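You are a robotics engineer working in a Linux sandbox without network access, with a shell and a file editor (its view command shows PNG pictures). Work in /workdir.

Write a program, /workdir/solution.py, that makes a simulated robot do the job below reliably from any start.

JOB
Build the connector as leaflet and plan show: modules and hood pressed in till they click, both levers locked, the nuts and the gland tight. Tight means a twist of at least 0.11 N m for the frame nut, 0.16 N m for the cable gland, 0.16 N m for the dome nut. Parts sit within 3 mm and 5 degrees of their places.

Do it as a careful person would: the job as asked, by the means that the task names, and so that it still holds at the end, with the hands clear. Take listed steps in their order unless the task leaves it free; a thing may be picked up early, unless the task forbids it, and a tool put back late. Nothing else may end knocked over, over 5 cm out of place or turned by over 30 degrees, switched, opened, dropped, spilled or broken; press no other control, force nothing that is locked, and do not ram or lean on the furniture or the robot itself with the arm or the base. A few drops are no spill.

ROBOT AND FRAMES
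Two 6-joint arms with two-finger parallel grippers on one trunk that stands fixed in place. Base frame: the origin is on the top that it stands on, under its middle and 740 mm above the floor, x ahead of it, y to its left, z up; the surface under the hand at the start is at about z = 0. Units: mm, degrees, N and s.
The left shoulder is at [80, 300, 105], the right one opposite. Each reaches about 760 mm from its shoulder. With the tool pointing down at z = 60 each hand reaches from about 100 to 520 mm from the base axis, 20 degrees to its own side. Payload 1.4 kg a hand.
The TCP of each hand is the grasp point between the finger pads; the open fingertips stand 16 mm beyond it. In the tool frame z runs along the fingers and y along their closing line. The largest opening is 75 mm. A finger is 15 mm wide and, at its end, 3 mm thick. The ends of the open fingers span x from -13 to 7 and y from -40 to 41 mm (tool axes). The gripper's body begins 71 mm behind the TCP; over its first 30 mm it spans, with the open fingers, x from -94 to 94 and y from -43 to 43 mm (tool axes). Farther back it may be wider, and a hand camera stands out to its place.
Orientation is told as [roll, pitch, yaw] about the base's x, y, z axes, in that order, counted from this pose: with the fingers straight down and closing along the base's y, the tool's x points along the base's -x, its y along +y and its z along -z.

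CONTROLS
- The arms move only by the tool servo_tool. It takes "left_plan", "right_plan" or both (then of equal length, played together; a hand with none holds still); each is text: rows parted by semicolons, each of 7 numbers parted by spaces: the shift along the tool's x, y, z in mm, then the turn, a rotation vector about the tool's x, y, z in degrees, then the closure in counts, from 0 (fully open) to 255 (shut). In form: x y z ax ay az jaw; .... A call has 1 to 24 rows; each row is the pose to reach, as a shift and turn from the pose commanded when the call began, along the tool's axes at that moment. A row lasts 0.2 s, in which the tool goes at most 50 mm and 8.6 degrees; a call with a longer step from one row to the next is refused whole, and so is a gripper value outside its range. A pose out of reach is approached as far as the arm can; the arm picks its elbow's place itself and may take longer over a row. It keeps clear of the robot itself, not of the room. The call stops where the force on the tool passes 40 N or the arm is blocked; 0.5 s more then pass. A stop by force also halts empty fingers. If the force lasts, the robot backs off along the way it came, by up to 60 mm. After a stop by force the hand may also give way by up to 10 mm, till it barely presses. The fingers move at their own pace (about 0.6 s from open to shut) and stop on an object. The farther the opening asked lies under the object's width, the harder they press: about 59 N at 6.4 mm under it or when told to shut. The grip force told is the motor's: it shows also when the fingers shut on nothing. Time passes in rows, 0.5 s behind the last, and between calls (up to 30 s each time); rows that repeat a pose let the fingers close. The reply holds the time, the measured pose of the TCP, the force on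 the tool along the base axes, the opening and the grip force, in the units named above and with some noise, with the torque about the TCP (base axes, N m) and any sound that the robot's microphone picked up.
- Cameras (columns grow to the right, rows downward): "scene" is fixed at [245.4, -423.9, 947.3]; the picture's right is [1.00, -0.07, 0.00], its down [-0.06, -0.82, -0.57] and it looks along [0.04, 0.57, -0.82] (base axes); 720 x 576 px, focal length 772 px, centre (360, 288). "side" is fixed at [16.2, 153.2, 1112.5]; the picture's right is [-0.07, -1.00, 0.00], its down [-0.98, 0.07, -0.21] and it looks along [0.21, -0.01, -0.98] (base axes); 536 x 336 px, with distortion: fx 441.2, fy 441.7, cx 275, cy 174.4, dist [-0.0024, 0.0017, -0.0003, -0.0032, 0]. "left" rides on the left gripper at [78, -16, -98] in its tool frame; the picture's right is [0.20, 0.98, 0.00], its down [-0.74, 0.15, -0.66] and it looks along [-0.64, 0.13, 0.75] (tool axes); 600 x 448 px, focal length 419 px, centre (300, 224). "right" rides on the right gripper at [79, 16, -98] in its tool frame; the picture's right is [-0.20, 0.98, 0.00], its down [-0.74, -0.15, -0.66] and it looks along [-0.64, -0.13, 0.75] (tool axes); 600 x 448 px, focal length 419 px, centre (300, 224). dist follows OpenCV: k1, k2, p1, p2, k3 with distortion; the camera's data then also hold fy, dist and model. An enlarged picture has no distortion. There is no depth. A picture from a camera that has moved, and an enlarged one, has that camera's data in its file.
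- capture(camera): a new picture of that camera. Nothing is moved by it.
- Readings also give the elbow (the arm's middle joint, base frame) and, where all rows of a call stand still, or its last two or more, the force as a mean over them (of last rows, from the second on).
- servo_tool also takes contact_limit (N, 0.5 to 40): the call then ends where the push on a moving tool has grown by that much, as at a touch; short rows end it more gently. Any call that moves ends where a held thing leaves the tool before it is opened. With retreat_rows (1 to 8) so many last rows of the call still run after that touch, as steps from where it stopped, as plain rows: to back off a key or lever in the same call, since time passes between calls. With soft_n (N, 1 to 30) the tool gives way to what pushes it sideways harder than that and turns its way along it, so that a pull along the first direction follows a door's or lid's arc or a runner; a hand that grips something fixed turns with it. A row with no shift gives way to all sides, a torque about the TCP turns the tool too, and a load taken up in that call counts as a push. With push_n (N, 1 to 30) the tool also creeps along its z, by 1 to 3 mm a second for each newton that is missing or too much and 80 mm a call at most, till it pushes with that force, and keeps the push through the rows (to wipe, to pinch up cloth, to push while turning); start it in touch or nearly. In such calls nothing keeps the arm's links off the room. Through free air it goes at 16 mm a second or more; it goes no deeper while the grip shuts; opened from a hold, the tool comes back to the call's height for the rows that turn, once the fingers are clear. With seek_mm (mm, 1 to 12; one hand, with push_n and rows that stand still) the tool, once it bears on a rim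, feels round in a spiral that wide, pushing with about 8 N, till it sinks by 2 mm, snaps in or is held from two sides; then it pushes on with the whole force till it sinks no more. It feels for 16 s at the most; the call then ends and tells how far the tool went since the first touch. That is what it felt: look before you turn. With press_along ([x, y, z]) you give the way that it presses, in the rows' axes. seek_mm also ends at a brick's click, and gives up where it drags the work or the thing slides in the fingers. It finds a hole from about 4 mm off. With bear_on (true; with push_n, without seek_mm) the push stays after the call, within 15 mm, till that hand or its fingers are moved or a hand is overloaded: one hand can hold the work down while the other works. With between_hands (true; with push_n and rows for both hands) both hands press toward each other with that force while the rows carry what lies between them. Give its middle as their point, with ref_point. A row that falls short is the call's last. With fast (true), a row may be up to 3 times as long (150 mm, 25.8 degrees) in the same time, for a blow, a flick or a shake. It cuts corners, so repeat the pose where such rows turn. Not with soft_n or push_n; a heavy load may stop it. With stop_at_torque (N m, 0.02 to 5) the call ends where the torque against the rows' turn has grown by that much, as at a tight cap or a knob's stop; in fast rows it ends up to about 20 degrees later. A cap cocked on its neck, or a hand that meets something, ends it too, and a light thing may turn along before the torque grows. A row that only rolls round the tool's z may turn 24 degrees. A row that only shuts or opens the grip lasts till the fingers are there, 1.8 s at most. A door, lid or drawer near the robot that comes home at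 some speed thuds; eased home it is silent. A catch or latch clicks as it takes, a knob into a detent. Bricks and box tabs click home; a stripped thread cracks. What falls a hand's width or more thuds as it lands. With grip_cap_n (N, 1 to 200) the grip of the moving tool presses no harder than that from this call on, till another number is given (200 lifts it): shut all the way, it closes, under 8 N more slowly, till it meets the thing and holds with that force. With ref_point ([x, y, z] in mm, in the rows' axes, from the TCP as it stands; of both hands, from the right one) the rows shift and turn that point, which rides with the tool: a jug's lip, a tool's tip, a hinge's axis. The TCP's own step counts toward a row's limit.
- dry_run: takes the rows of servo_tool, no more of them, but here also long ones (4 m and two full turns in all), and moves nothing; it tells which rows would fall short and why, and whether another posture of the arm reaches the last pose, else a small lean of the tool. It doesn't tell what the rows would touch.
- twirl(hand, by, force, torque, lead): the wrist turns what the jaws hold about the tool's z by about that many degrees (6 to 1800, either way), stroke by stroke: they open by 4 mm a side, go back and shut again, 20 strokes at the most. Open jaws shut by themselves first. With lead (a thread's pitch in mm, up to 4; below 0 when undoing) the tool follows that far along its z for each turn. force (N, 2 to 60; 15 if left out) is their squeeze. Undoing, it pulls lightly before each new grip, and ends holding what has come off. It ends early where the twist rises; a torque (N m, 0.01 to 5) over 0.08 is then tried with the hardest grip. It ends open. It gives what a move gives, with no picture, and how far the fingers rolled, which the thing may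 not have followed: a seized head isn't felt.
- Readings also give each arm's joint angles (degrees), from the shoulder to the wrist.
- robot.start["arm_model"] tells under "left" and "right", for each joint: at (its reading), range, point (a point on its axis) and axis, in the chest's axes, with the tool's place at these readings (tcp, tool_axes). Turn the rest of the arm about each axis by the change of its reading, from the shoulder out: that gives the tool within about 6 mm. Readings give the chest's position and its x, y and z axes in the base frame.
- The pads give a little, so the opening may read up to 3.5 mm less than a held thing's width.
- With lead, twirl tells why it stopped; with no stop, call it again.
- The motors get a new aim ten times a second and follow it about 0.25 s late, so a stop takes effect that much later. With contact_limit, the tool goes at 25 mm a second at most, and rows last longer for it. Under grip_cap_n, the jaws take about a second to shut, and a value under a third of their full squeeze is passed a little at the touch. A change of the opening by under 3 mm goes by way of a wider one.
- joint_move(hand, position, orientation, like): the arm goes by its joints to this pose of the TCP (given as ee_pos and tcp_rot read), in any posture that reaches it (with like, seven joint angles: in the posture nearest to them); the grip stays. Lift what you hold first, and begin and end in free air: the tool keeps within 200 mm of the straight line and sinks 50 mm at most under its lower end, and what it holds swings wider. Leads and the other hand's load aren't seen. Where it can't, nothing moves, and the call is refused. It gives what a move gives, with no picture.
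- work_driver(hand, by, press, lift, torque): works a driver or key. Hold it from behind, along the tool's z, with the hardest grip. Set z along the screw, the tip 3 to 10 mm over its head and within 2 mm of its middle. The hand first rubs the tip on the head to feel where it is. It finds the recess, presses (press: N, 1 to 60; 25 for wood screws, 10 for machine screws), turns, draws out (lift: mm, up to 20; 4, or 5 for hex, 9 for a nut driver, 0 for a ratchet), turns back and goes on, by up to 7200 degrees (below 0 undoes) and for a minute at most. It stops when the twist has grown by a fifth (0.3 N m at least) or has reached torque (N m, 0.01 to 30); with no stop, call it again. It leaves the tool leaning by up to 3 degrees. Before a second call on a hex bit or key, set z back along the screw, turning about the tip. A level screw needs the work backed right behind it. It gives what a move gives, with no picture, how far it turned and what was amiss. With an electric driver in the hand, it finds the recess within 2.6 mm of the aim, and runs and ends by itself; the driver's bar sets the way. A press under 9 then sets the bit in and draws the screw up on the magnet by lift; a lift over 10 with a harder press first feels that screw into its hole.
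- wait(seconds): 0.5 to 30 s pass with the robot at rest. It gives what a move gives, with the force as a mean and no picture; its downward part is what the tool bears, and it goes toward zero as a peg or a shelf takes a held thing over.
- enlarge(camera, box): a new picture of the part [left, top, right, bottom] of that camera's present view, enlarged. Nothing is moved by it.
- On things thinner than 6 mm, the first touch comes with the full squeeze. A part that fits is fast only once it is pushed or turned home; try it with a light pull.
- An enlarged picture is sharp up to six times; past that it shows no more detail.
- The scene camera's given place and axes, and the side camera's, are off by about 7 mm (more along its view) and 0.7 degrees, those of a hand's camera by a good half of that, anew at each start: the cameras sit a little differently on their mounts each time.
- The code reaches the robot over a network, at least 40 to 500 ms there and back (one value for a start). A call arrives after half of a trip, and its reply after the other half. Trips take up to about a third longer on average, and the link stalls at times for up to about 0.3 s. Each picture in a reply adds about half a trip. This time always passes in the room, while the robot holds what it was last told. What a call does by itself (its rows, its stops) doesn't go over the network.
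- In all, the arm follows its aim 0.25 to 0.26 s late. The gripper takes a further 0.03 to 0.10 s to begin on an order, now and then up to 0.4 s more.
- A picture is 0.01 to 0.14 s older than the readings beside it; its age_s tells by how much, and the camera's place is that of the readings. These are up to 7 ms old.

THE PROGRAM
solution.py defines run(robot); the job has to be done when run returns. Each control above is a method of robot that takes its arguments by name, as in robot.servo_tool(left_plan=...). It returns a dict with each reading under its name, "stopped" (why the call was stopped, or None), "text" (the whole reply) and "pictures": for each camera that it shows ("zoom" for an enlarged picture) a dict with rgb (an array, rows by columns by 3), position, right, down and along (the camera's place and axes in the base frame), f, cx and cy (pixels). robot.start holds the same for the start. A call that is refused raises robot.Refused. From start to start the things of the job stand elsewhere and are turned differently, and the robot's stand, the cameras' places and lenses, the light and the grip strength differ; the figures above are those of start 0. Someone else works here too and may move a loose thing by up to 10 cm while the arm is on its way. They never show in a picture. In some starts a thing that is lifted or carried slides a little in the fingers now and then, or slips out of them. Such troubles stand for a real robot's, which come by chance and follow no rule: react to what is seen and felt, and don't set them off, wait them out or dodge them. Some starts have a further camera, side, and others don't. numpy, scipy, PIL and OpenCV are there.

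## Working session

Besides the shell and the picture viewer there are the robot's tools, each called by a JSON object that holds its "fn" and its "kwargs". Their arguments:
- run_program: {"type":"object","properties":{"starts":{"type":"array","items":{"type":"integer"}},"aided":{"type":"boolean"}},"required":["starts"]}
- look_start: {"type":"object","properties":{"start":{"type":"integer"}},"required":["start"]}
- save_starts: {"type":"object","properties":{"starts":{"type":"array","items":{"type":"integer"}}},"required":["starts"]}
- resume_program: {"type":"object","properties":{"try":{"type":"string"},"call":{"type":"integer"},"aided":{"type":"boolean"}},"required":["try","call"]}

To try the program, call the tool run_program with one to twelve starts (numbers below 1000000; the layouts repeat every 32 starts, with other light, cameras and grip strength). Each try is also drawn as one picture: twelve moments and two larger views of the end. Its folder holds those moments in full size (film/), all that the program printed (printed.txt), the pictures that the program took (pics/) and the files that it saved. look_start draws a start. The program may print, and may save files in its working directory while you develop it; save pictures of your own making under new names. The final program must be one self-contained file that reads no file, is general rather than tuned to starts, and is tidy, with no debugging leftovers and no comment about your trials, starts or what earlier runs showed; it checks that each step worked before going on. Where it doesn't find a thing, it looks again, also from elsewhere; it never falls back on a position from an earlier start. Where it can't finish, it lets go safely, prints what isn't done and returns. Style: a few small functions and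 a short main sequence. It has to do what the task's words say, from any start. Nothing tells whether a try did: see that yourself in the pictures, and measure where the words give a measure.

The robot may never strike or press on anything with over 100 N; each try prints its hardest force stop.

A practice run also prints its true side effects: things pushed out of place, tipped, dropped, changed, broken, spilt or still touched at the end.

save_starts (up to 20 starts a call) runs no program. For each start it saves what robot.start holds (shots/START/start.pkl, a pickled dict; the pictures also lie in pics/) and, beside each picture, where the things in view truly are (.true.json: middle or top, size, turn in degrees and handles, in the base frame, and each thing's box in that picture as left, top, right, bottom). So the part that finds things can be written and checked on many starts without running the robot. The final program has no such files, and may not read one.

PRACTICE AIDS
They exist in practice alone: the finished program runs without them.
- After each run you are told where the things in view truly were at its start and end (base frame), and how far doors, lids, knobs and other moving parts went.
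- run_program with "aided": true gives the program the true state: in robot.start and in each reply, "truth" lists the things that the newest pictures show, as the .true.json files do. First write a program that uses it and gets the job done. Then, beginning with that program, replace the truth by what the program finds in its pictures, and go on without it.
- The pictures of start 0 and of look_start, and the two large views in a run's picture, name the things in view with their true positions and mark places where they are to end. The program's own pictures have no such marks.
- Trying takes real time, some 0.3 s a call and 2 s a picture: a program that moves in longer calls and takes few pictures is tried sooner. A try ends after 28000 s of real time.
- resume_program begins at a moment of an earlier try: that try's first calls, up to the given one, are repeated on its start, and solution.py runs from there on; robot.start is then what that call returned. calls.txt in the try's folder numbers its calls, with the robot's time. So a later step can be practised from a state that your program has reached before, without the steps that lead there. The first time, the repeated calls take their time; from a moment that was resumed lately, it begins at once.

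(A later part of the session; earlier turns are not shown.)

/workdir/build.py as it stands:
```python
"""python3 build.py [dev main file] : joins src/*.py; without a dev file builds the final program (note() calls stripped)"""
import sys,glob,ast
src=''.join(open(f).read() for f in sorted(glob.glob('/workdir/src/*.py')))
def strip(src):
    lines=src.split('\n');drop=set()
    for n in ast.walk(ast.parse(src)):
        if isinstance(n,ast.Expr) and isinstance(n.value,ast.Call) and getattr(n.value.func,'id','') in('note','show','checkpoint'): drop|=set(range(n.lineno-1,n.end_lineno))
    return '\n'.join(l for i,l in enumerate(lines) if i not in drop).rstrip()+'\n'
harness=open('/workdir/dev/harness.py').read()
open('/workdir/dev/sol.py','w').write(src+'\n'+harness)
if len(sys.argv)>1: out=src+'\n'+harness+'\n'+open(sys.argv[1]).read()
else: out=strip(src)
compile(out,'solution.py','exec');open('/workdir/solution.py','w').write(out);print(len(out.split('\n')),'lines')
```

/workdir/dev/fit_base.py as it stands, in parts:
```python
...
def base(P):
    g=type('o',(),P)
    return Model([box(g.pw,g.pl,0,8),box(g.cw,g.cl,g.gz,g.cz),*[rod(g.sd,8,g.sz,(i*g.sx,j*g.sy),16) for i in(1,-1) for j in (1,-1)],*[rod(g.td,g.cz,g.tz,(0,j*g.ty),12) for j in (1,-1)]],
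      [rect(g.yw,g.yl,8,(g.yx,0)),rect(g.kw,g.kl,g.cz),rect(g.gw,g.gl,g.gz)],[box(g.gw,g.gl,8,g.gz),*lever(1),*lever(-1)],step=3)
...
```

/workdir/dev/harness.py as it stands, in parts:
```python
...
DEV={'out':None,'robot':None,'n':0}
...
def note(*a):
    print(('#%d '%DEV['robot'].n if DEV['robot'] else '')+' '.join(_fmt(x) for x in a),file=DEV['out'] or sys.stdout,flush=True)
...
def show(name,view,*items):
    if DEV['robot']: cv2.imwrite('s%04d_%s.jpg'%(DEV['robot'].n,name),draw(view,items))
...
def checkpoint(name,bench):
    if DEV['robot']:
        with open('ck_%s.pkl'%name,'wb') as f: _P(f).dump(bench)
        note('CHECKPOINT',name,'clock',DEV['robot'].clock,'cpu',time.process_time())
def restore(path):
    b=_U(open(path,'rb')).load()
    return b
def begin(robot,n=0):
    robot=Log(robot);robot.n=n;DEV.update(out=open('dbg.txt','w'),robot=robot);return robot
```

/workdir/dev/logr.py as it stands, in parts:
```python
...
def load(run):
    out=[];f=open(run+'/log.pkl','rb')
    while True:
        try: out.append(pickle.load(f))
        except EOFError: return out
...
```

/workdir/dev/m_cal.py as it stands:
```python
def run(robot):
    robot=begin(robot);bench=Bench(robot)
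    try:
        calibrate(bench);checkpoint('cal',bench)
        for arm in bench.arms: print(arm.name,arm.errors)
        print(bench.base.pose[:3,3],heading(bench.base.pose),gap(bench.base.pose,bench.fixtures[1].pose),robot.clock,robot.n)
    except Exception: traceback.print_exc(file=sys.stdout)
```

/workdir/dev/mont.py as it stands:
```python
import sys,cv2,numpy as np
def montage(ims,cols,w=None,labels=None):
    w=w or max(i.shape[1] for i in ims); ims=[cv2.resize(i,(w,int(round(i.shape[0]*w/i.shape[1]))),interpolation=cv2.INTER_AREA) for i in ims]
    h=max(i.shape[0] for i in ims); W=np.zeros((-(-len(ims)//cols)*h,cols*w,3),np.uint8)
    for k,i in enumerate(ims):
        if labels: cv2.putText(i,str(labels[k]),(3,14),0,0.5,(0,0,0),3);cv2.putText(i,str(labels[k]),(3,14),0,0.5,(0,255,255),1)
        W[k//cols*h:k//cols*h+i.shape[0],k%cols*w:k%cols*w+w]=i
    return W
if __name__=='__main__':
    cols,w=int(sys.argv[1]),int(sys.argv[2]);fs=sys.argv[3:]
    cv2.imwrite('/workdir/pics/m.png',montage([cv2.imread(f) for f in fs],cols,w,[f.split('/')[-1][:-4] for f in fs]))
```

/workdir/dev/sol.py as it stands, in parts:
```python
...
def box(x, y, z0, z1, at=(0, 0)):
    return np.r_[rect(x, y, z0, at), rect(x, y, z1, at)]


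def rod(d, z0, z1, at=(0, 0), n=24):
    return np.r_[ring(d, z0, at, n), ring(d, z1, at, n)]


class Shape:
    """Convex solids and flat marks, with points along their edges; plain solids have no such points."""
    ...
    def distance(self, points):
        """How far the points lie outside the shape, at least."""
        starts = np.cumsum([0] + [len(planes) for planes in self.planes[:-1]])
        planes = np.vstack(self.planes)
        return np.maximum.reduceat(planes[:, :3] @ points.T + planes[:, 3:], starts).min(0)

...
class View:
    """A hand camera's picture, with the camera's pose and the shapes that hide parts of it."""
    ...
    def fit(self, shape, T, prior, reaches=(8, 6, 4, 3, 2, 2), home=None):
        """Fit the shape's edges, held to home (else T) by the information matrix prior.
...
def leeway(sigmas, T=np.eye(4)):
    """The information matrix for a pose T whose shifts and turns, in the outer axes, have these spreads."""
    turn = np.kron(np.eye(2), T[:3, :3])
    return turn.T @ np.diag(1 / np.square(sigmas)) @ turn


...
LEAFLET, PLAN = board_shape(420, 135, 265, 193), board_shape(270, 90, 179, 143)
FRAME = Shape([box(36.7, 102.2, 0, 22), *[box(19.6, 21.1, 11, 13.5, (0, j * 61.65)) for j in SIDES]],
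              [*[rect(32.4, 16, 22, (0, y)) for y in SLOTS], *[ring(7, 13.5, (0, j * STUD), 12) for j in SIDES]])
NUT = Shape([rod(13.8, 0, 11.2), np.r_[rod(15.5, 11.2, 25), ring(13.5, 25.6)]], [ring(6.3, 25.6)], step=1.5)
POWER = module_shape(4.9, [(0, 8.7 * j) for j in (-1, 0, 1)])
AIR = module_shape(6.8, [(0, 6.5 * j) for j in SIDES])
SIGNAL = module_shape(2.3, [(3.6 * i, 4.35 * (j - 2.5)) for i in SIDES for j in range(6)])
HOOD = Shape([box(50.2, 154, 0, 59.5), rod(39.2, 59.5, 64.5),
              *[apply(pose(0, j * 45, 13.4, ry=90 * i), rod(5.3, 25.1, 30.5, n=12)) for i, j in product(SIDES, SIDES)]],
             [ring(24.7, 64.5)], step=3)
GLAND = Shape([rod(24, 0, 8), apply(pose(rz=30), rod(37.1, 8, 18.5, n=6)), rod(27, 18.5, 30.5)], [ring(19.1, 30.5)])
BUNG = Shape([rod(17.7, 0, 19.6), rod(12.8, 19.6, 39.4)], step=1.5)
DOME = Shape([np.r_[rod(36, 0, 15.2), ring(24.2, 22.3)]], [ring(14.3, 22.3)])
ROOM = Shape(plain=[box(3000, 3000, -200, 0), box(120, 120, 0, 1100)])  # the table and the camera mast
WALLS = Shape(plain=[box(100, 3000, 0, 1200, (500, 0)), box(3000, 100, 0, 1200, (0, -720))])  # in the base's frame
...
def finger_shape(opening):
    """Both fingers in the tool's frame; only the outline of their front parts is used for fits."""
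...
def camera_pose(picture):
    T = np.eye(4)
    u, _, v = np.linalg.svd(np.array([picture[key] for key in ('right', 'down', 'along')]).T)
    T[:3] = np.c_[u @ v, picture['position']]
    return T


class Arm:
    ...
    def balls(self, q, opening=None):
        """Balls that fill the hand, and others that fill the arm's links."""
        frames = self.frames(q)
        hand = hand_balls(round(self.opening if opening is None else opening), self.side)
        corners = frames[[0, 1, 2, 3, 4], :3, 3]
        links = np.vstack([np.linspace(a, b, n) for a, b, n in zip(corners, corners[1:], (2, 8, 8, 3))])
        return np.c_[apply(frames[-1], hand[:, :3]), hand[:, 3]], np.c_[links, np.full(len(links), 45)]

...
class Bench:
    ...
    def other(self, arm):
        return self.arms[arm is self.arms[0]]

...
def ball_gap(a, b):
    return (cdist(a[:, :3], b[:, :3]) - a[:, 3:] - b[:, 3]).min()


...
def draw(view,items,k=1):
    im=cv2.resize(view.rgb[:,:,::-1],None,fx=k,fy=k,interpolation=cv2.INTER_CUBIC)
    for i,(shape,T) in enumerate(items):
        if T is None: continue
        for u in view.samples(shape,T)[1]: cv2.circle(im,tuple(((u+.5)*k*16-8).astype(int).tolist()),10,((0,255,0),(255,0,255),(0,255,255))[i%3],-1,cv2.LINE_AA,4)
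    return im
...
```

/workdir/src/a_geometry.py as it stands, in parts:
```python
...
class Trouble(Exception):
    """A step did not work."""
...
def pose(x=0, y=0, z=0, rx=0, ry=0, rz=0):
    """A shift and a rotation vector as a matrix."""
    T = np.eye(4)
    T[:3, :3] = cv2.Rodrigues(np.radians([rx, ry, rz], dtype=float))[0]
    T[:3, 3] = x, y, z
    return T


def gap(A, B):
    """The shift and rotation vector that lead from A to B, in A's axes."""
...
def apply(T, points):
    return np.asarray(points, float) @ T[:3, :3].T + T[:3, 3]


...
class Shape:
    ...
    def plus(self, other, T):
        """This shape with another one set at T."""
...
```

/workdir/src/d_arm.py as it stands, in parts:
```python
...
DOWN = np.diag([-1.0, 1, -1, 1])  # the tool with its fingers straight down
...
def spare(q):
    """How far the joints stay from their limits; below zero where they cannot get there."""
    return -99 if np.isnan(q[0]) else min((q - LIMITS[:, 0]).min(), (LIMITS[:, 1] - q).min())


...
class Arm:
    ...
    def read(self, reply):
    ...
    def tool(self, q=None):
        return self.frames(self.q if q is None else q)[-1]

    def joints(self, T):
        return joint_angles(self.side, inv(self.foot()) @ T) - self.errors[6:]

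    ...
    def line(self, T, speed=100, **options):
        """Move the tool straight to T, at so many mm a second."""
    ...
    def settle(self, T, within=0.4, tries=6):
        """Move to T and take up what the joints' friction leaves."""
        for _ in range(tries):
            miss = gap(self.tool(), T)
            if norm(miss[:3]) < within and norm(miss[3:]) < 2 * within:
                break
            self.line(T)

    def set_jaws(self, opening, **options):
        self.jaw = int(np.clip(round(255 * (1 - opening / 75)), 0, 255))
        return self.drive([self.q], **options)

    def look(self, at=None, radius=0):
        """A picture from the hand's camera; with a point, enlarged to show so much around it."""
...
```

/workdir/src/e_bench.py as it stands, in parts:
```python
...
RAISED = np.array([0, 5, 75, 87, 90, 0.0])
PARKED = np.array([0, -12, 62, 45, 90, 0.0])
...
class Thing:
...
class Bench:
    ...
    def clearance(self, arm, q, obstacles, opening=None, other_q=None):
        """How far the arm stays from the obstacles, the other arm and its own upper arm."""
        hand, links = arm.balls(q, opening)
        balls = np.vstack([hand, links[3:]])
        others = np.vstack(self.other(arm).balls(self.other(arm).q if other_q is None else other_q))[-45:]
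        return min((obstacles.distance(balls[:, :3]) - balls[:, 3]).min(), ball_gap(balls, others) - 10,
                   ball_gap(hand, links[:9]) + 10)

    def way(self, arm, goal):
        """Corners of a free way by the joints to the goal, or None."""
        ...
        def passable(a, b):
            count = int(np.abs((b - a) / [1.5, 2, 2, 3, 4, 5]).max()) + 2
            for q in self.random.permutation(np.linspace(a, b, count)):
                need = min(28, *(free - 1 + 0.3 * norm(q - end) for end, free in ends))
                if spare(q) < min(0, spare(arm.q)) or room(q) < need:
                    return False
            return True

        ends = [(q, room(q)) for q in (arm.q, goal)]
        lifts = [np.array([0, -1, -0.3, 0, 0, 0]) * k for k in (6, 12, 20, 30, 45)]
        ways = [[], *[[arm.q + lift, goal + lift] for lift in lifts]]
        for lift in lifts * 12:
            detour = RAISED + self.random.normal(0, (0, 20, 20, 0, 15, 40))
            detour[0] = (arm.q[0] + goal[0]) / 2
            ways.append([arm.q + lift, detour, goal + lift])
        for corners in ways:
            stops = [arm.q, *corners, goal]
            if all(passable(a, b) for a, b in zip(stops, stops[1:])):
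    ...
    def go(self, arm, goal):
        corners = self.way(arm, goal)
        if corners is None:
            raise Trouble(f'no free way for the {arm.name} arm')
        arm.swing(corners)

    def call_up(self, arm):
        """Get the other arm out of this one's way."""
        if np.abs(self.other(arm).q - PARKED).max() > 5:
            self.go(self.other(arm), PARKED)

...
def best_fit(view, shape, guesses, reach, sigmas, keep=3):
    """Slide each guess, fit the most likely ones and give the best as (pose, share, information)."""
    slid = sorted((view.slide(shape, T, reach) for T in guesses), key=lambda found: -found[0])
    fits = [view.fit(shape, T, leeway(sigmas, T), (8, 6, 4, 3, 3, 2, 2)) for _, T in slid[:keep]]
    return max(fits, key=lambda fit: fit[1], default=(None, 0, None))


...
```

{"fn": "run_program", "kwargs": {"starts": [5,9,15], "aided": true}}

```text
start 5: the program ran to its end; ended at 34 s after 23 calls; force stops 0; side effects: none; picture: runs/011_start5/film.png
truly, at the start (base frame, mm): module frame middle [410.0, 402.0, 11.0], turned -175.0 degrees; sealing bung middle [407.0, -292.0, 20.0], turned 56.0 degrees; frame nut middle [217.0, 235.0, 13.0], turned 15.0 degrees; frame nut middle [464.0, 283.0, 13.0], turned 128.0 degrees; power module middle [406.0, -139.0, 18.0], turned -97.0 degrees; air module middle [187.0, -228.0, 18.0], turned 148.0 degrees; signal module middle [342.0, -315.0, 18.0], turned -99.0 degrees; signal module middle [404.0, 37.0, 18.0], turned 159.0 degrees; air module middle [434.0, -370.0, 18.0], turned 22.0 degrees; power module middle [133.0, -47.0, 18.0], turned -11.0 degrees; connector hood middle [335.0, 212.0, 33.0], turned -159.0 degrees; cable gland middle [390.0,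 -26.0, 16.0], turned 84.0 degrees; dome nut middle [357.0, -215.0, 11.0], turned -93.0 degrees; module plan middle [567.0, -249.0, 89.0], turned -93.0 degrees; module holder middle [263.0, -265.0, 9.0], turned -90.0 degrees; right locking lever middle [283.0, -99.0, 41.0], turned to 35.0 degrees (shut 0.0, open 35.0)
truly, at the end (base frame, mm): module frame middle [410.0, 402.0, 11.0], turned -175.0 degrees; sealing bung middle [407.0, -292.0, 20.0], turned 56.0 degrees; frame nut middle [217.0, 235.0, 13.0], turned 15.0 degrees; frame nut middle [464.0, 283.0, 13.0], turned 128.0 degrees; power module middle [406.0, -139.0, 18.0], turned -97.0 degrees; air module middle [187.0, -228.0, 18.0], turned 148.0 degrees; signal module middle [342.0, -315.0, 18.0], turned -99.0 degrees; signal module middle [404.0, 37.0, 18.0], turned 159.0 degrees; air module middle [434.0, -370.0, 18.0], turned 22.0 degrees; power module middle [133.0, -47.0, 18.0], turned -11.0 degrees; connector hood middle [335.0, 212.0, 33.0], turned -159.0 degrees; cable gland middle [390.0, -26.0, 16.0], turned 84.0 degrees; dome nut middle [357.0, -215.0, 11.0], turned -93.0 degrees; right locking lever middle [283.0, -99.0, 41.0], turned to 35.0 degrees (shut 0.0, open 35.0); module plan middle [567.0, -249.0, 89.0], turned -93.0 degrees; module holder middle [263.0, -265.0, 9.0], turned -90.0 degrees
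truly, parts that move: right locking lever turns from 0 (shut) to 35 (open) degrees: 35 at the start, 35 to 35 on the way, 35 at the end; left locking lever turns from 0 (shut) to 35 (open) degrees: 35 at the start, 35 to 35 on the way, 35 at the end
Traceback (most recent call last):
  File "solution.py", line 744, in run
    calibrate(bench);checkpoint('cal',bench)
    ~~~~~~~~~^^^^^^^
  File "solution.py", line 684, in calibrate
    bench.call_up(arm)
    ~~~~~~~~~~~~~^^^^^
  File "solution.py", line 580, in call_up
    self.go(self.other(arm), PARKED)
    ~~~~~~~^^^^^^^^^^^^^^^^^^^^^^^^^
  File "solution.py", line 574, in go
    raise Trouble(f'no free way for the {arm.name} arm')
<run_path>.Trouble: no free way for the right arm

start 9: the program ran to its end; ended at 30 s after 20 calls; force stops 0; side effects: none; picture: runs/011_start9/film.png
truly, at the start (base frame, mm): module frame middle [396.0, 321.0, 11.0], turned 125.0 degrees; sealing bung middle [395.0, 42.0, 20.0], turned -126.0 degrees; frame nut middle [375.0, 484.0, 13.0], turned 165.0 degrees; frame nut middle [347.0, 695.0, 13.0], turned -14.0 degrees; power module middle [74.0, -29.0, 18.0], turned -14.0 degrees; air module middle [368.0, -65.0, 18.0], turned 3.0 degrees; signal module middle [391.0, 219.0, 18.0], turned -136.0 degrees; signal module middle [382.0, -168.0, 18.0], turned -26.0 degrees; air module middle [366.0, 136.0, 18.0], turned 44.0 degrees; power module middle [177.0, 98.0, 18.0], turned 171.0 degrees; connector hood middle [122.0, 507.0, 33.0], turned -72.0 degrees; cable gland middle [117.0, 162.0, 16.0], turned -124.0 degrees; dome nut middle [454.0, 36.0, 11.0], turned 89.0 degrees; left locking lever middle [283.0, 379.0, 41.0], turned to 35.0 degrees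 (shut 0.0, open 35.0); right locking lever middle [283.0, 201.0, 41.0], turned to 35.0 degrees (shut 0.0, open 35.0); leaflet middle [597.0, 472.0, 133.0], turned -95.0 degrees
truly, at the end (base frame, mm): module frame middle [396.0, 321.0, 11.0], turned 125.0 degrees; sealing bung middle [395.0, 42.0, 20.0], turned -126.0 degrees; frame nut middle [375.0, 484.0, 13.0], turned 165.0 degrees; frame nut middle [347.0, 695.0, 13.0], turned -14.0 degrees; power module middle [74.0, -29.0, 18.0], turned -14.0 degrees; air module middle [368.0, -65.0, 18.0], turned 3.0 degrees; signal module middle [391.0, 219.0, 18.0], turned -136.0 degrees; signal module middle [382.0, -168.0, 18.0], turned -26.0 degrees; air module middle [366.0, 136.0, 18.0], turned 44.0 degrees; power module middle [177.0, 98.0, 18.0], turned 171.0 degrees; connector hood middle [122.0, 507.0, 33.0], turned -72.0 degrees; cable gland middle [117.0, 162.0, 16.0], turned -124.0 degrees; dome nut middle [454.0, 36.0, 11.0], turned 89.0 degrees; right locking lever middle [283.0, 201.0, 41.0], turned to 35.0 degrees (shut 0.0, open 35.0); module plan middle [582.0, 84.0, 89.0], turned -88.0 degrees; module holder middle [263.0, 35.0, 9.0], turned -90.0 degrees
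truly, parts that move: left locking lever turns from 0 (shut) to 35 (open) degrees: 35 at the start, 35 to 35 on the way, 35 at the end; right locking lever turns from 0 (shut) to 35 (open) degrees: 35 at the start, 35 to 35 on the way, 35 at the end
Traceback (most recent call last):
  File "solution.py", line 744, in run
    calibrate(bench);checkpoint('cal',bench)
    ~~~~~~~~~^^^^^^^
  File "solution.py", line 684, in calibrate
    bench.call_up(arm)
    ~~~~~~~~~~~~~^^^^^
  File "solution.py", line 580, in call_up
    self.go(self.other(arm), PARKED)
    ~~~~~~~^^^^^^^^^^^^^^^^^^^^^^^^^
  File "solution.py", line 574, in go
    raise Trouble(f'no free way for the {arm.name} arm')
<run_path>.Trouble: no free way for the left arm

start 15: the program ran to its end; ended at 38 s after 23 calls; force stops 0; side effects: none; picture: runs/011_start15/film.png
truly, at the start (base frame, mm): module frame middle [110.0, -125.0, 11.0], turned 173.0 degrees; sealing bung middle [594.0, -306.0, 20.0], turned 111.0 degrees; frame nut middle [-2.0, -95.0, 13.0], turned -16.0 degrees; frame nut middle [182.0, 7.0, 13.0], turned -175.0 degrees; power module middle [351.0, -404.0, 18.0], turned -20.0 degrees; air module middle [594.0, -363.0, 18.0], turned -134.0 degrees; signal module middle [704.0, -379.0, 18.0], turned 58.0 degrees; signal module middle [241.0, -236.0, 7.0], turned -75.0 degrees; air module middle [556.0, -329.0, 18.0], turned -114.0 degrees; power module middle [323.0, -356.0, 18.0], turned -125.0 degrees; connector hood middle [344.0, -62.0, 33.0], turned -24.0 degrees; cable gland middle [309.0, -444.0, 16.0], turned -164.0 degrees; dome nut middle [312.0, -538.0, 11.0], turned 11.0 degrees; leaflet middle [484.0, 77.0, 133.0], turned -44.0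 degrees; module holder middle [515.0, -426.0, 9.0], turned -45.0 degrees; right locking lever middle [411.0, -294.0, 41.0], turned to 35.0 degrees (shut 0.0, open 35.0)
truly, at the end (base frame, mm): module frame middle [110.0, -125.0, 11.0], turned 173.0 degrees; sealing bung middle [594.0, -306.0, 20.0], turned 111.0 degrees; frame nut middle [-2.0, -95.0, 13.0], turned -16.0 degrees; frame nut middle [182.0, 7.0, 13.0], turned -175.0 degrees; power module middle [351.0, -404.0, 18.0], turned -20.0 degrees; air module middle [594.0, -363.0, 18.0], turned -134.0 degrees; signal module middle [704.0, -379.0, 18.0], turned 58.0 degrees; signal module middle [241.0, -236.0, 7.0], turned -75.0 degrees; air module middle [556.0, -329.0, 18.0], turned -114.0 degrees; power module middle [323.0, -356.0, 18.0], turned -125.0 degrees; connector hood middle [344.0, -62.0, 33.0], turned -24.0 degrees; cable gland middle [309.0, -444.0, 16.0], turned -164.0 degrees; dome nut middle [312.0, -538.0, 11.0], turned 11.0 degrees; left locking lever middle [286.0, -168.0, 41.0], turned to 35.0 degrees (shut 0.0, open 35.0); right locking lever middle [411.0, -294.0, 41.0], turned to 35.0 degrees (shut 0.0, open 35.0); leaflet middle [494.0, 62.0, 133.0], turned -45.0 degrees
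truly, parts that move: right locking lever turns from 0 (shut) to 35 (open) degrees: 35 at the start, 35 to 35 on the way, 35 at the end; left locking lever turns from 0 (shut) to 35 (open) degrees: 35 at the start, 35 to 35 on the way, 35 at the end
Traceback (most recent call last):
  File "solution.py", line 744, in run
    calibrate(bench);checkpoint('cal',bench)
    ~~~~~~~~~^^^^^^^
  File "solution.py", line 684, in calibrate
    bench.call_up(arm)
    ~~~~~~~~~~~~~^^^^^
  File "solution.py", line 580, in call_up
    self.go(self.other(arm), PARKED)
    ~~~~~~~^^^^^^^^^^^^^^^^^^^^^^^^^
  File "solution.py", line 574, in go
    raise Trouble(f'no free way for the {arm.name} arm')
<run_path>.Trouble: no free way for the right arm
```

```bash
cd /workdir; cat runs/011_start{5,9,15}/dbg.txt | cut -c1-200; sed -i 's/balls = np.vstack(\[hand, links\[3:\]\])/balls = np.vstack([hand, links[6:] - (0, 0, 0, 8)])/; s/need = min(28,/need = min(24,/' src/e_bench.py; python3 build.py dev/m_cal.py
```

```text
#3 mount left 75 75.10 0.89 [2.66 -2.26 2.00 -0.12 0.01 0.04]
#5 mount left 40 40.30 0.84 [2.33 -2.25 2.39 -0.15 0.05 0.00]
#7 mount left 14 14.10 0.87 [2.35 -2.27 2.37 -0.18 0.07 -0.02]
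#11 mount right 75 75.00 0.85 [3.71 -0.14 -1.39 -0.09 -0.13 0.01]
#13 mount right 40 40.00 0.85 [3.78 -0.12 -1.67 -0.04 -0.19 0.01]
#15 mount right 14 14.00 0.77 [3.71 -0.07 -1.62 0.00 -0.26 0.13]
#19 base? 0.24 [570.7 168.1 2.88] -0.31
#22 base? 0.69 [278.8 -20.4 -11.0] 1.95
#23 sighting right base [-0.04 4.70 79.1 87.0 58.0 89.8] 0.69 [0.42 -0.44 -0.30 -0.02 -0.02 -0.09]
#3 mount left 75 74.90 0.79 [2.48 -0.59 -2.54 0.18 -0.12 -0.13]
#5 mount left 40 40.20 0.83 [2.21 -0.50 -2.21 0.23 -0.13 -0.07]
#7 mount left 14 14.30 0.82 [2.10 -0.49 -2.25 0.28 -0.14 0.03]
#11 mount right 75 75.00 0.91 [4.12 -0.90 -5.53 0.04 -0.20 0.19]
#13 mount right 40 39.60 0.87 [4.52 -0.68 -6.18 0.15 -0.26 0.37]
#15 mount right 14 14.20 0.81 [4.37 -0.67 -6.35 0.10 -0.28 0.22]
#19 base? 0.73 [294.0 297.7 -0.06] -0.67
#20 sighting left base [0.11 4.64 80.1 86.5 58.1 90.0] 0.72 [0.15 -0.02 0.35 0.10 -0.04 -0.02]
#3 mount left 75 75.00 0.88 [-0.57 -0.59 -2.13 0.48 -0.29 -0.30]
#5 mount left 40 40.10 0.90 [-0.76 -0.65 -2.03 0.53 -0.43 -0.36]
#7 mount left 14 14.10 0.90 [-0.81 -0.65 -2.05 0.52 -0.51 -0.34]
#11 mount right 75 75.10 0.91 [5.22 1.39 -7.06 0.19 -0.08 -0.22]
#13 mount right 40 40.20 0.88 [5.03 1.35 -6.86 0.13 -0.02 -0.27]
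#15 mount right 14 13.90 0.88 [5.09 1.36 -6.80 0.19 -0.00 -0.22]
#19 base? 0.32 [448.1 238.1 11.4] 45.68
#22 base? 0.32 [542.4 -47.4 -3.67] 45.17
#22 base? 0.83 [344.1 -232.3 -0.35] 45.16
#23 sighting right base [0.44 4.85 78.7 87.3 58.3 90.3] 0.83 [-0.01 -0.04 0.03 0.02 -0.12 -0.00]
748 lines
```

{"fn": "run_program", "kwargs": {"starts": [5], "aided": true}}

```text
start 5: the program ran to its end; ended at 142 s after 62 calls; force stops 0; side effects: none; picture: runs/012_start5/film.png
truly, at the start (base frame, mm): module frame middle [410.0, 402.0, 11.0], turned -175.0 degrees; sealing bung middle [407.0, -292.0, 20.0], turned 56.0 degrees; frame nut middle [217.0, 235.0, 13.0], turned 15.0 degrees; frame nut middle [464.0, 283.0, 13.0], turned 128.0 degrees; power module middle [406.0, -139.0, 18.0], turned -97.0 degrees; air module middle [187.0, -228.0, 18.0], turned 148.0 degrees; signal module middle [342.0, -315.0, 18.0], turned -99.0 degrees; signal module middle [404.0, 37.0, 18.0], turned 159.0 degrees; air module middle [434.0, -370.0, 18.0], turned 22.0 degrees; power module middle [133.0, -47.0, 18.0], turned -11.0 degrees; connector hood middle [335.0, 212.0, 33.0], turned -159.0 degrees; cable gland middle [390.0, -26.0, 16.0], turned 84.0 degrees; dome nut middle [357.0, -215.0, 11.0], turned -93.0 degrees; module plan middle [567.0, -249.0, 89.0], turned -93.0 degrees; module holder middle [263.0, -265.0, 9.0], turned -90.0 degrees; right locking lever middle [283.0, -99.0, 41.0], turned to 35.0 degrees (shut 0.0, open 35.0)
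truly, at the end (base frame, mm): module frame middle [410.0, 402.0, 11.0], turned -175.0 degrees; sealing bung middle [407.0, -292.0, 20.0], turned 56.0 degrees; frame nut middle [217.0, 235.0, 13.0], turned 15.0 degrees; frame nut middle [464.0, 283.0, 13.0], turned 128.0 degrees; power module middle [406.0, -139.0, 18.0], turned -97.0 degrees; air module middle [187.0, -228.0, 18.0], turned 148.0 degrees; signal module middle [342.0, -315.0, 18.0], turned -99.0 degrees; signal module middle [404.0, 37.0, 18.0], turned 159.0 degrees; air module middle [434.0, -370.0, 18.0], turned 22.0 degrees; power module middle [133.0, -47.0, 18.0], turned -11.0 degrees; connector hood middle [335.0, 212.0, 33.0], turned -159.0 degrees; cable gland middle [390.0, -26.0, 16.0], turned 84.0 degrees; dome nut middle [357.0, -215.0, 11.0], turned -93.0 degrees; left locking lever middle [283.0, 79.0, 41.0], turned to 35.0 degrees (shut 0.0, open 35.0); right locking lever middle [283.0, -99.0, 41.0], turned to 35.0 degrees (shut 0.0, open 35.0); module holder middle [263.0, -265.0, 9.0], turned -90.0 degrees
truly, parts that move: right locking lever turns from 0 (shut) to 35 (open) degrees: 35 at the start, 35 to 35 on the way, 35 at the end; left locking lever turns from 0 (shut) to 35 (open) degrees: 35 at the start, 35 to 35 on the way, 35 at the end
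left [-1.07  1.84  0.06 -0.04 -0.21 -0.15  0.96  0.89 -0.91 -1.99  1.33 -2.51]
right [ 1.07 -1.84  5.74 -0.77  0.09 -0.3  -1.97 -0.01  1.24 -0.75 -3.06  1.22]
[286.2   -9.69   0.  ] -0.9329856522705232 [ -20.52 -255.71    0.      0.      0.     89.96] 142.0 62
```

```bash
cd /workdir; grep -v adjust runs/012_start5/dbg.txt | cut -c1-200 | tail -42; grep adjust runs/012_start5/dbg.txt | tail -1
```

```text
#3 mount left 75 75.10 0.89 [2.65 -2.24 2.03 -0.12 0.02 0.04]
#5 mount left 40 40.30 0.84 [2.33 -2.24 2.41 -0.15 0.06 0.01]
#7 mount left 14 14.10 0.87 [2.35 -2.27 2.37 -0.18 0.08 -0.02]
#11 mount right 75 75.00 0.84 [3.69 -0.18 -1.34 -0.08 -0.14 -0.02]
#13 mount right 40 40.10 0.86 [3.65 -0.15 -1.49 -0.06 -0.18 0.00]
#15 mount right 14 14.10 0.76 [3.57 -0.12 -1.46 -0.00 -0.25 0.09]
#19 base? 0.25 [568.5 169.8 7.00] 4.10
#22 base? 0.69 [278.8 -20.3 -10.8] 1.91
#23 sighting right base [-0.13 4.58 79.3 86.6 58.1 89.9] 0.69 [-0.04 -0.01 -0.10 -0.03 -0.02 -0.00]
#25 sighting right base [42.6 -12.6 121.9 47.1 77.6 88.5] 0.61 [8.05 14.1 5.44 0.52 -3.29 0.23]
#27 sighting right base [49.6 19.3 81.0 79.4 86.3 83.0] 0.66 [0.44 -1.40 -0.96 -0.52 -0.54 0.02]
#27 sighting right holder [49.6 19.3 81.0 79.4 86.3 83.0] 0.84 [8.38 8.99 1.18 1.16 0.01 -2.59]
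#29 sighting right holder [-0.16 -47.0 118.9 83.8 79.5 89.7] 0.82 [1.07 4.60 -3.57 1.46 0.45 -0.30]
#31 sighting right base [-7.70 -48.1 153.1 57.3 28.2 55.4] 0.54 [-1.75 -1.61 -2.62 -0.60 0.14 0.01]
#33 sighting right holder [-29.9 -16.8 124.0 77.8 63.5 11.7] 0.83 [-0.81 1.13 1.53 0.65 0.11 -0.35]
#36 sighting right holder [42.4 -40.6 137.3 72.3 114.1 -71.2] 0.84 [-2.80 -0.69 0.11 1.02 0.80 -0.18]
#38 sighting right base [67.0 -10.1 121.2 51.4 109.0 -92.0] 0.71 [1.55 0.90 -0.76 -0.21 -0.25 -0.05]
#40 sighting right base [54.9 16.4 84.6 78.8 93.4 -92.4] 0.49 [1.97 -2.42 0.47 -0.64 -0.85 -0.21]
#42 sighting right holder [11.7 -14.2 115.7 79.8 93.8 -89.9] 0.90 [-0.95 0.41 0.73 0.85 0.39 -0.21]
#45 sighting left base [43.0 44.5 50.7 78.1 39.1 22.1] 0.53 [-2.13 -2.33 11.5 3.47 2.24 -0.07]
#45 sighting left holder [43.0 44.5 50.7 78.1 39.1 22.1] 0.89 [-0.12 1.03 5.27 4.84 -1.01 -0.00]
#47 sighting left base [46.3 -9.60 120.1 45.8 78.7 91.4] 0.55 [-2.94 -0.23 -3.48 1.05 0.23 0.02]
#49 sighting left base [12.0 3.39 103.2 70.2 43.8 112.3] 0.70 [1.91 -2.31 0.72 -1.06 2.29 0.38]
#51 sighting left holder [59.7 31.8 77.6 39.5 67.7 93.4] 0.78 [4.95 -1.80 0.34 1.76 0.23 -0.33]
#53 sighting left base [3.03 -53.1 156.5 41.8 32.5 73.6] 0.68 [-1.63 0.04 -9.28 -0.15 1.61 -0.25]
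#56 sighting left holder [69.7 14.2 66.6 76.2 95.9 -56.9] 0.92 [1.95 -1.43 -3.46 0.83 -0.27 0.09]
#58 sighting left base [28.6 -26.0 101.1 83.1 81.2 -95.8] 0.79 [1.61 0.36 -1.35 -0.07 2.17 0.10]
#58 sighting left holder [28.6 -26.0 101.1 83.1 81.2 -95.8] 0.88 [4.38 -2.66 0.88 0.94 -0.30 0.27]
#60 sighting left base [46.7 -44.2 135.8 51.1 89.7 -104.6] 0.75 [-0.66 1.05 -1.31 0.40 1.62 -0.18]
#60 sighting left holder [46.7 -44.2 135.8 51.1 89.7 -104.6] 0.91 [-0.00 0.96 -3.21 0.56 -0.35 -0.11]
#62 sighting left base [70.6 -7.31 119.5 50.3 110.8 -89.1] 0.75 [-0.57 -0.72 -1.68 0.13 -0.40 0.04]
#62 sighting left holder [70.6 -7.31 119.5 50.3 110.8 -89.1] 0.91 [-1.29 -0.37 -2.91 0.14 -0.12 0.12]
#62 CHECKPOINT cal clock 142.00 cpu 53.52
#62 adjust [1.29 2.36 1.30 1.14 1.07 0.90 1.24 1.44 1.69 2.40 0.95 4.53 1.61 5.91 2.47 1.61 2.36 0.76 2.68 0.84 2.96 0.96 1.59 1.09]
```

```bash
cd /workdir; cat > src/g_handle.py <<'E'
# ---------------------------------------------------------------- taking and carrying

HOVER = 45
LEANS = (0, 12, -12, 24, -24, 36, -36)


class Kind:
    """A sort of part. Each grip is (heading, width, height) of the place where the pads take it."""

    def __init__(self, name, shape, symmetry, grips):
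        self.name, self.shape, self.grips = name, shape, grips
        self.spins = [pose(rz=a) for a in range(0, 360, symmetry)]
        self.corners = np.vstack(shape.solids)
        self.middle = np.array([0, 0, self.corners[:, 2].max() / 2])
        self.radius = norm(self.corners - self.middle, axis=1).max()


KINDS = {kind.name: kind for kind in (
    Kind('frame', FRAME, 180, [(90, 36.7, 19)]),
    Kind('frame nut', NUT, 15, [(0, 15.5, 20)]),
    Kind('power module', POWER, 180, [(0, 30.6, 29.5)]),
    Kind('air module', AIR, 180, [(0, 30.6, 29.5)]),
    Kind('signal module', SIGNAL, 180, [(0, 30.6, 29.5)]),
    Kind('hood', HOOD, 180, [(90, 50.2, 36)]),
    Kind('gland', GLAND, 15, [(0, 27, 26.5)]),
    Kind('bung', BUNG, 15, [(0, 12.8, 33)]),
    Kind('dome nut', DOME, 15, [(0, 36, 10)]))}


class Part(Thing):
    def __init__(self, kind, place):
        super().__init__(kind.name, kind.shape, place)
        self.kind = kind
        self.in_hand = None  # its pose in the tool's frame while it is held
        self.seat = None  # its pose in the base's frame once it is built in


def grasp_pose(grip, lean):
    """The tool in the part's frame, leaning about the line along which the fingers close."""
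    return pose(z=grip[2], rz=grip[0]) @ pose(ry=lean) @ DOWN @ pose(z=-8)


def awkwardness(bench, arm, T, rise, opening, obstacles):
    """A cost for coming down on the tool pose T from so far above; infinite where it cannot be done."""
    low, high = arm.joints(T), arm.joints(pose(z=rise) @ T)
    slack = min(spare(low), spare(high))
    if slack < 2:
        return np.inf
    free = bench.clearance(arm, low, obstacles, opening, PARKED)
    if free > 0.5:
        free = min(free, *(bench.clearance(arm, q, obstacles, opening, PARKED) for q in (high, (low + high) / 2)))
    return np.inf if free <= 0.5 else 6 / slack + 5 / free + (abs(low[5]) + abs(low[4] - 90)) / 300


def best_of(costs):
    return min(costs, key=lambda entry: entry[0], default=(np.inf, None))


def plan_move(bench, arm, part, goals, rise, leans=LEANS):
    """The best way for an arm to take a part to one of the goals: cost, grasp, grip's width and goal."""
    obstacles, plans = bench.obstacles(part), []
    for grip, lean in product(part.kind.grips, leans):
        grasp, width = grasp_pose(grip, lean), grip[1]
        take, spin = best_of((awkwardness(bench, arm, part.pose @ spin @ grasp, HOVER, width + 12, obstacles), spin)
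                             for spin in part.kind.spins)
        if take < np.inf:
            put, goal = best_of((awkwardness(bench, arm, goal @ turn @ grasp, rise, width + 5, obstacles), goal @ turn)
                                for goal, turn in product(goals, part.kind.spins))
            plans.append((take + put + abs(lean) / 20, spin @ grasp, width, goal @ inv(spin)))
    return best_of(plans)


def look_at_part(bench, arm, part):
    """Measure a part on the table anew; tell whether it is still there."""
    view = arm.look(apply(part.pose, part.kind.middle), part.kind.radius + 25)
    T, share, _ = best_fit(view, part.shape, [part.pose], 8, (5, 5, 2, 0.7, 0.7, 6))
    note('part', part.name, share, gap(part.pose, T))
    show('part', view, (part.shape, T))
    if share > 0.4:
        part.pose = T
    return share > 0.4


def look_at_load(view, part):
    """Measure how the part sits in the fingers; tell whether it is there."""
    free, view.free = view.free, np.ones_like(view.free)
    view.hiders = [(finger_shape(round(view.arm.opening + 1)), view.tool)]
    prior = leeway((2, 0.5, 2, 1, 3, 1), part.in_hand)
    T, share, _ = view.fit(part.shape, view.tool @ part.in_hand, prior, (12, 8, 6, 4, 3, 2, 2))
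    note('load', part.name, share, gap(view.tool @ part.in_hand, T), view.arm.opening)
    show('load', view, (part.shape, T))
    view.free, view.hiders = free, [(part.shape, T)]
    if share > 0.3:
        part.in_hand = inv(view.tool) @ T
    return share > 0.3


def take(bench, arm, part, grasp, width):
    bench.call_up(arm)
    arm.set_jaws(min(75, width + 36))
    bench.go(arm, arm.joints(pose(z=HOVER) @ part.pose @ grasp))
    if not look_at_part(bench, arm, part):
        raise Trouble(f'the {part.name} is not where it was')
    arm.set_jaws(width + 12)
    T = part.pose @ grasp
    arm.line(pose(z=10) @ T)
    arm.settle(T, 0.6)
    note('grasp miss', gap(arm.tool(), T), arm.force)
    arm.set_jaws(0)
    note('gripped', arm.opening, width, gap(arm.tool(), T), arm.force)
    part.in_hand, arm.load = inv(arm.tool()) @ part.pose, part
    arm.line(pose(z=HOVER) @ T)


def assembly(bench):
    shape = bench.base.shape
    for part in bench.parts:
        if part.seat is not None:
            shape = shape.plus(part.shape, part.seat)
    return shape


def line_up(bench, arm, part, seat):
    """Look at the held part and at the work; give the tool's pose at which the part is at its seat."""
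    view = arm.look(apply(bench.base.pose @ seat, part.kind.middle), max(75, part.kind.radius + 25))
    if not look_at_load(view, part):
        raise Trouble(f'the {part.name} is not in the fingers')
    work = assembly(bench)
    T, share, _ = view.fit(work, bench.base.pose, leeway((3, 3, 2, 0.6, 0.6, 0.6)), (12, 8, 6, 4, 3, 2, 2))
    note('work', share, gap(bench.base.pose @ seat, T @ seat), 'part is at', gap(T @ seat, view.tool @ part.in_hand))
    show('work', view, (work, T))
    return T @ seat @ inv(part.in_hand)


E
cat >> dev/harness.py <<'E'
NAMES={'module frame':'frame','connector hood':'hood','cable gland':'gland','sealing bung':'bung'}
def start_no(): return int(os.getcwd().split('start')[-1].split('_')[0])
def true_base(lay):
    from ortho import BY
    return pose(348.5,-231,rz=45) if lay==15 else pose(283,-10 if lay==26 else BY[lay])
def from_truth(bench,lay):
    TR=pickle.load(open('/workdir/truth_all.pkl','rb'))[lay];W=bench.base.pose@inv(true_base(lay))
    bench.fixtures=[t for t in bench.fixtures if t.name!='unsurveyed']
    for t in TR:
        n=NAMES.get(t['name'],t['name'])
        if n in KINDS: bench.parts.append(Part(KINDS[n],W@pose(*t['centre'][:2],t['foot_top_z'][0],rz=t['yaw']-90*(n in('frame','hood')))))
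        if n in('leaflet','module plan'): bench.fixtures.append(Thing(n,LEAFLET if n=='leaflet' else PLAN,W@pose(*t['centre'][:2],rz=t['yaw']+90)@pose(-t['size'][1]/2)))
def resume(robot,path,n):
    robot=begin(robot,n);bench=restore(path)
    for a in bench.arms:
        if a.name+'_ee_pos' in robot.start: a.read(robot.start)
    return robot,bench
def tell(arm,r,goal=None):
    note(' ->',r['stopped'],'| miss',gap(goal,arm.tool()@arm.load.in_hand) if goal is not None else '','F',arm.force,'T',arm.torque,'w',arm.opening,'|',[v for k,v in r.items() if 'sound' in k or 'hear' in k])
E
cat > dev/m_x.py <<'E'
def run(robot):
    robot,bench=resume(robot,'/workdir/runs/012_start5/ck_cal.pkl',62)
    try:
        from_truth(bench,5)
        part=[p for p in bench.parts if p.name=='frame'][0];seat=pose(z=54.5)
        plans=[(*plan_move(bench,a,part,[bench.base.pose@seat],30),a) for a in bench.arms]
        note([p[0] for p in plans]);cost,grasp,width,goal,arm=best_of(plans);note(arm.name,grasp)
        seat=inv(bench.base.pose)@goal
        take(bench,arm,part,grasp,width)
        bench.go(arm,arm.joints(pose(z=28)@goal@inv(part.in_hand)))
        for h in (22,18):
            T=line_up(bench,arm,part,seat)
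            for k in range(5):
                r=arm.line(pose(z=h)@T);tell(arm,r,T@part.in_hand)
        T=line_up(bench,arm,part,seat);checkpoint('over',bench)
        for h in (15,12,9,6,3,0,-2,-4):
            r=arm.line(pose(z=h)@T,20);tell(arm,r,T@part.in_hand)
        print(r['text'])
        T=line_up(bench,arm,part,seat)
        arm.set_jaws(width+8);arm.line(pose(z=40)@T);arm.look()
    except Exception: traceback.print_exc(file=sys.stdout)
E
python3 build.py dev/m_x.py; tail -3 runs/012_start5/calls.txt
```

```text
915 lines
60 137.2 s capture
61 142.0 s servo_tool
62 142.1 s capture
```

{"fn": "resume_program", "kwargs": {"try": "012_start5", "call": 62, "aided": true}}

```text
start 5: the program ran to its end; ended at 142 s after 1 calls; force stops 0; side effects: none; picture: runs/013_start5/film.png
truly, at the start (base frame, mm): module frame middle [410.0, 402.0, 11.0], turned -175.0 degrees; sealing bung middle [407.0, -292.0, 20.0], turned 56.0 degrees; frame nut middle [217.0, 235.0, 13.0], turned 15.0 degrees; frame nut middle [464.0, 283.0, 13.0], turned 128.0 degrees; power module middle [406.0, -139.0, 18.0], turned -97.0 degrees; air module middle [187.0, -228.0, 18.0], turned 148.0 degrees; signal module middle [342.0, -315.0, 18.0], turned -99.0 degrees; signal module middle [404.0, 37.0, 18.0], turned 159.0 degrees; air module middle [434.0, -370.0, 18.0], turned 22.0 degrees; power module middle [133.0, -47.0, 18.0], turned -11.0 degrees; connector hood middle [335.0, 212.0, 33.0], turned -159.0 degrees; cable gland middle [390.0, -26.0, 16.0], turned 84.0 degrees; dome nut middle [357.0, -215.0, 11.0], turned -93.0 degrees; module plan middle [567.0, -249.0, 89.0], turned -93.0 degrees; module holder middle [263.0, -265.0,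 9.0], turned -90.0 degrees; right locking lever middle [283.0, -99.0, 41.0], turned to 35.0 degrees (shut 0.0, open 35.0)
truly, at the end (base frame, mm): module frame middle [410.0, 402.0, 11.0], turned -175.0 degrees; sealing bung middle [407.0, -292.0, 20.0], turned 56.0 degrees; frame nut middle [217.0, 235.0, 13.0], turned 15.0 degrees; frame nut middle [464.0, 283.0, 13.0], turned 128.0 degrees; power module middle [406.0, -139.0, 18.0], turned -97.0 degrees; air module middle [187.0, -228.0, 18.0], turned 148.0 degrees; signal module middle [342.0, -315.0, 18.0], turned -99.0 degrees; signal module middle [404.0, 37.0, 18.0], turned 159.0 degrees; air module middle [434.0, -370.0, 18.0], turned 22.0 degrees; power module middle [133.0, -47.0, 18.0], turned -11.0 degrees; connector hood middle [335.0, 212.0, 33.0], turned -159.0 degrees; cable gland middle [390.0, -26.0, 16.0], turned 84.0 degrees; dome nut middle [357.0, -215.0, 11.0], turned -93.0 degrees; left locking lever middle [283.0, 79.0, 41.0], turned to 35.0 degrees (shut 0.0, open 35.0); right locking lever middle [283.0, -99.0, 41.0], turned to 35.0 degrees (shut 0.0, open 35.0); module holder middle [263.0, -265.0, 9.0], turned -90.0 degrees
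truly, parts that move: right locking lever turns from 0 (shut) to 35 (open) degrees: 35 at the start, 35 to 35 on the way, 35 at the end; left locking lever turns from 0 (shut) to 35 (open) degrees: 35 at the start, 35 to 35 on the way, 35 at the end
Traceback (most recent call last):
  File "solution.py", line 902, in run
    take(bench,arm,part,grasp,width)
    ~~~~^^^^^^^^^^^^^^^^^^^^^^^^^^^^
  File "solution.py", line 802, in take
    bench.go(arm, arm.joints(pose(z=HOVER) @ part.pose @ grasp))
    ~~~~~~~~^^^^^^^^^^^^^^^^^^^^^^^^^^^^^^^^^^^^^^^^^^^^^^^^^^^^
  File "solution.py", line 574, in go
    raise Trouble(f'no free way for the {arm.name} arm')
<run_path>.Trouble: no free way for the left arm
```

```bash
cd /workdir; cat runs/013_start5/dbg.txt runs/013_start5/calls.txt | tail -6; cat >> dev/harness.py <<'E'
def offline(run,ck):
    R=type('R',(),dict(n=0,Refused=Exception));DEV['robot']=R;b=restore(f'/workdir/runs/{run}/ck_{ck}.pkl');DEV['robot']=None;return b
def why(bench,arm,q,opening=None):
    hand,links=arm.balls(q,opening);balls=np.vstack([hand,links[6:]-(0,0,0,8)]);out=[]
    for n,s,T in [('room',ROOM,np.eye(4))]+[(t.name,t.shape,t.pose) for t in bench.fixtures+bench.parts if t.pose is not None]:
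        d=Shape().plus(s,T).distance(balls[:,:3])-balls[:,3];out.append((round(d.min(),1),n,int(d.argmin())-len(hand)))
    o=bench.other(arm);return sorted(out)[:3],round(ball_gap(balls,np.vstack(o.balls(o.q))[-45:])-10),round(ball_gap(hand,links[:9])+10),round(spare(q))
E
python3 build.py dev/m_x.py; cat > /tmp/a.py <<'E'
import sys;sys.path.insert(0,'/workdir/dev')
from sol import *
bench=offline('012_start5','cal');from_truth(bench,5)
part=[p for p in bench.parts if p.name=='frame'][0];seat=pose(z=54.5);t=time.time()
plans=[(*plan_move(bench,a,part,[bench.base.pose@seat],30),a) for a in bench.arms];cost,grasp,width,goal,arm=best_of(plans);print(time.time()-t)
arm.opening=73;q=arm.joints(pose(z=HOVER) @ part.pose @ grasp);print(arm.q,q)
print(why(bench,arm,arm.q),why(bench,arm,q))
for k in (3,6,12,20): print(why(bench,arm,q+np.array([0,-1,-.3,0,0,0])*k))
E
python3 /tmp/a.py
```

```text
58 130.6 s capture
59 135.8 s servo_tool
60 135.9 s capture
61 140.7 s servo_tool
62 140.8 s capture
63 142.4 s servo_tool
922 lines
0.1982712745666504
[ 70.27  -7.35 119.52  50.06 110.72 -89.41] [-15.13  32.83  74.08  75.3   88.76  -7.44]
([(np.float64(25.9), 'room', 10), (np.float64(30.8), 'base', -251), (np.float64(66.1), 'hood', -206)], 212, 178, 29) ([(np.float64(35.5), 'frame', -261), (np.float64(57.5), 'room', -261), (np.float64(66.0), 'hood', -108)], 542, 129, 13)
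([(np.float64(56.8), 'frame', -250), (np.float64(69.3), 'hood', -140), (np.float64(78.8), 'room', -250)], 540, 130, 13)
([(np.float64(76.9), 'hood', -192), (np.float64(78.6), 'frame', -250), (np.float64(89.4), 'frame nut', -250)], 537, 130, 13)
([(np.float64(87.6), 'hood', -252), (np.float64(123.5), 'frame', -250), (np.float64(134.3), 'frame nut', -250)], 532, 131, 13)
([(np.float64(147.4), 'hood', -250), (np.float64(182.3), 'base', 0), (np.float64(184.9), 'frame', -250)], 525, 133, 13)
```

```bash
cd /workdir; python3 - <<'E'
s=open('src/e_bench.py').read()
a=s.index("        lifts = [np.array");b=s.index("    def go(")
s=s[:a]+'''        lifts = np.outer((0, 6, 12, 20, 30, 45), (0, -1, -0.3, 0, 0, 0))
        ups, downs = ([q] + [up for up in q + lifts[1:] if passable(q, up)] for q in (arm.q, goal))
        ways = [[ups[min(k, len(ups) - 1)], downs[min(k, len(downs) - 1)]] for k in range(len(lifts))]
        for _ in range(150):
            up, down = self.random.choice(ups), self.random.choice(downs)
            ways.append([up, (up + down + 2 * RAISED) / 4 + self.random.normal(0, 20, 6), down])
        for stops in ways:
            if all(passable(a, b) for a, b in zip(stops, stops[1:])):
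                return [*stops, goal]

'''+s[b:]
open('src/e_bench.py','w').write(s)
s=open('src/c_shapes.py').read()
s=s.replace("box(120, 120, 0, 1100)])  # the table and the camera mast","rod(120, 0, 110, n=12), rod(70, 110, 1100, n=8)])  # table, camera mast")
open('src/c_shapes.py','w').write(s)
E
python3 build.py dev/m_x.py; cat >> /tmp/a.py <<'E'
t=time.time();print(bench.way(arm,q),time.time()-t)
E
python3 /tmp/a.py | tail -1; python3 - <<'E'
import sys;sys.path.insert(0,'/workdir/dev')
from sol import *
from mont import montage
ims=[]
for s in (1,4,8,12,25,20):
    d=pickle.load(open(f'/workdir/shots/{s}/start.pkl','rb'));p=d['pictures']['scene'];v=View(p,camera_pose(p))
    S=Shape([rod(120, 0, 110, n=12), rod(70, 110, 700, n=8)],step=5);ims.append(draw(v,[(S,np.eye(4))]))
cv2.imwrite('/workdir/pics/m.png',montage(ims,3,480))
E
```

```text
921 lines
[array([ 70.27, -13.35, 117.72,  50.06, 110.72, -89.41]), array([-15.13,  26.83,  72.28,  75.3 ,  88.76,  -7.44]), array([-15.13,  32.83,  74.08,  75.3 ,  88.76,  -7.44])] 1.1932525634765625
```

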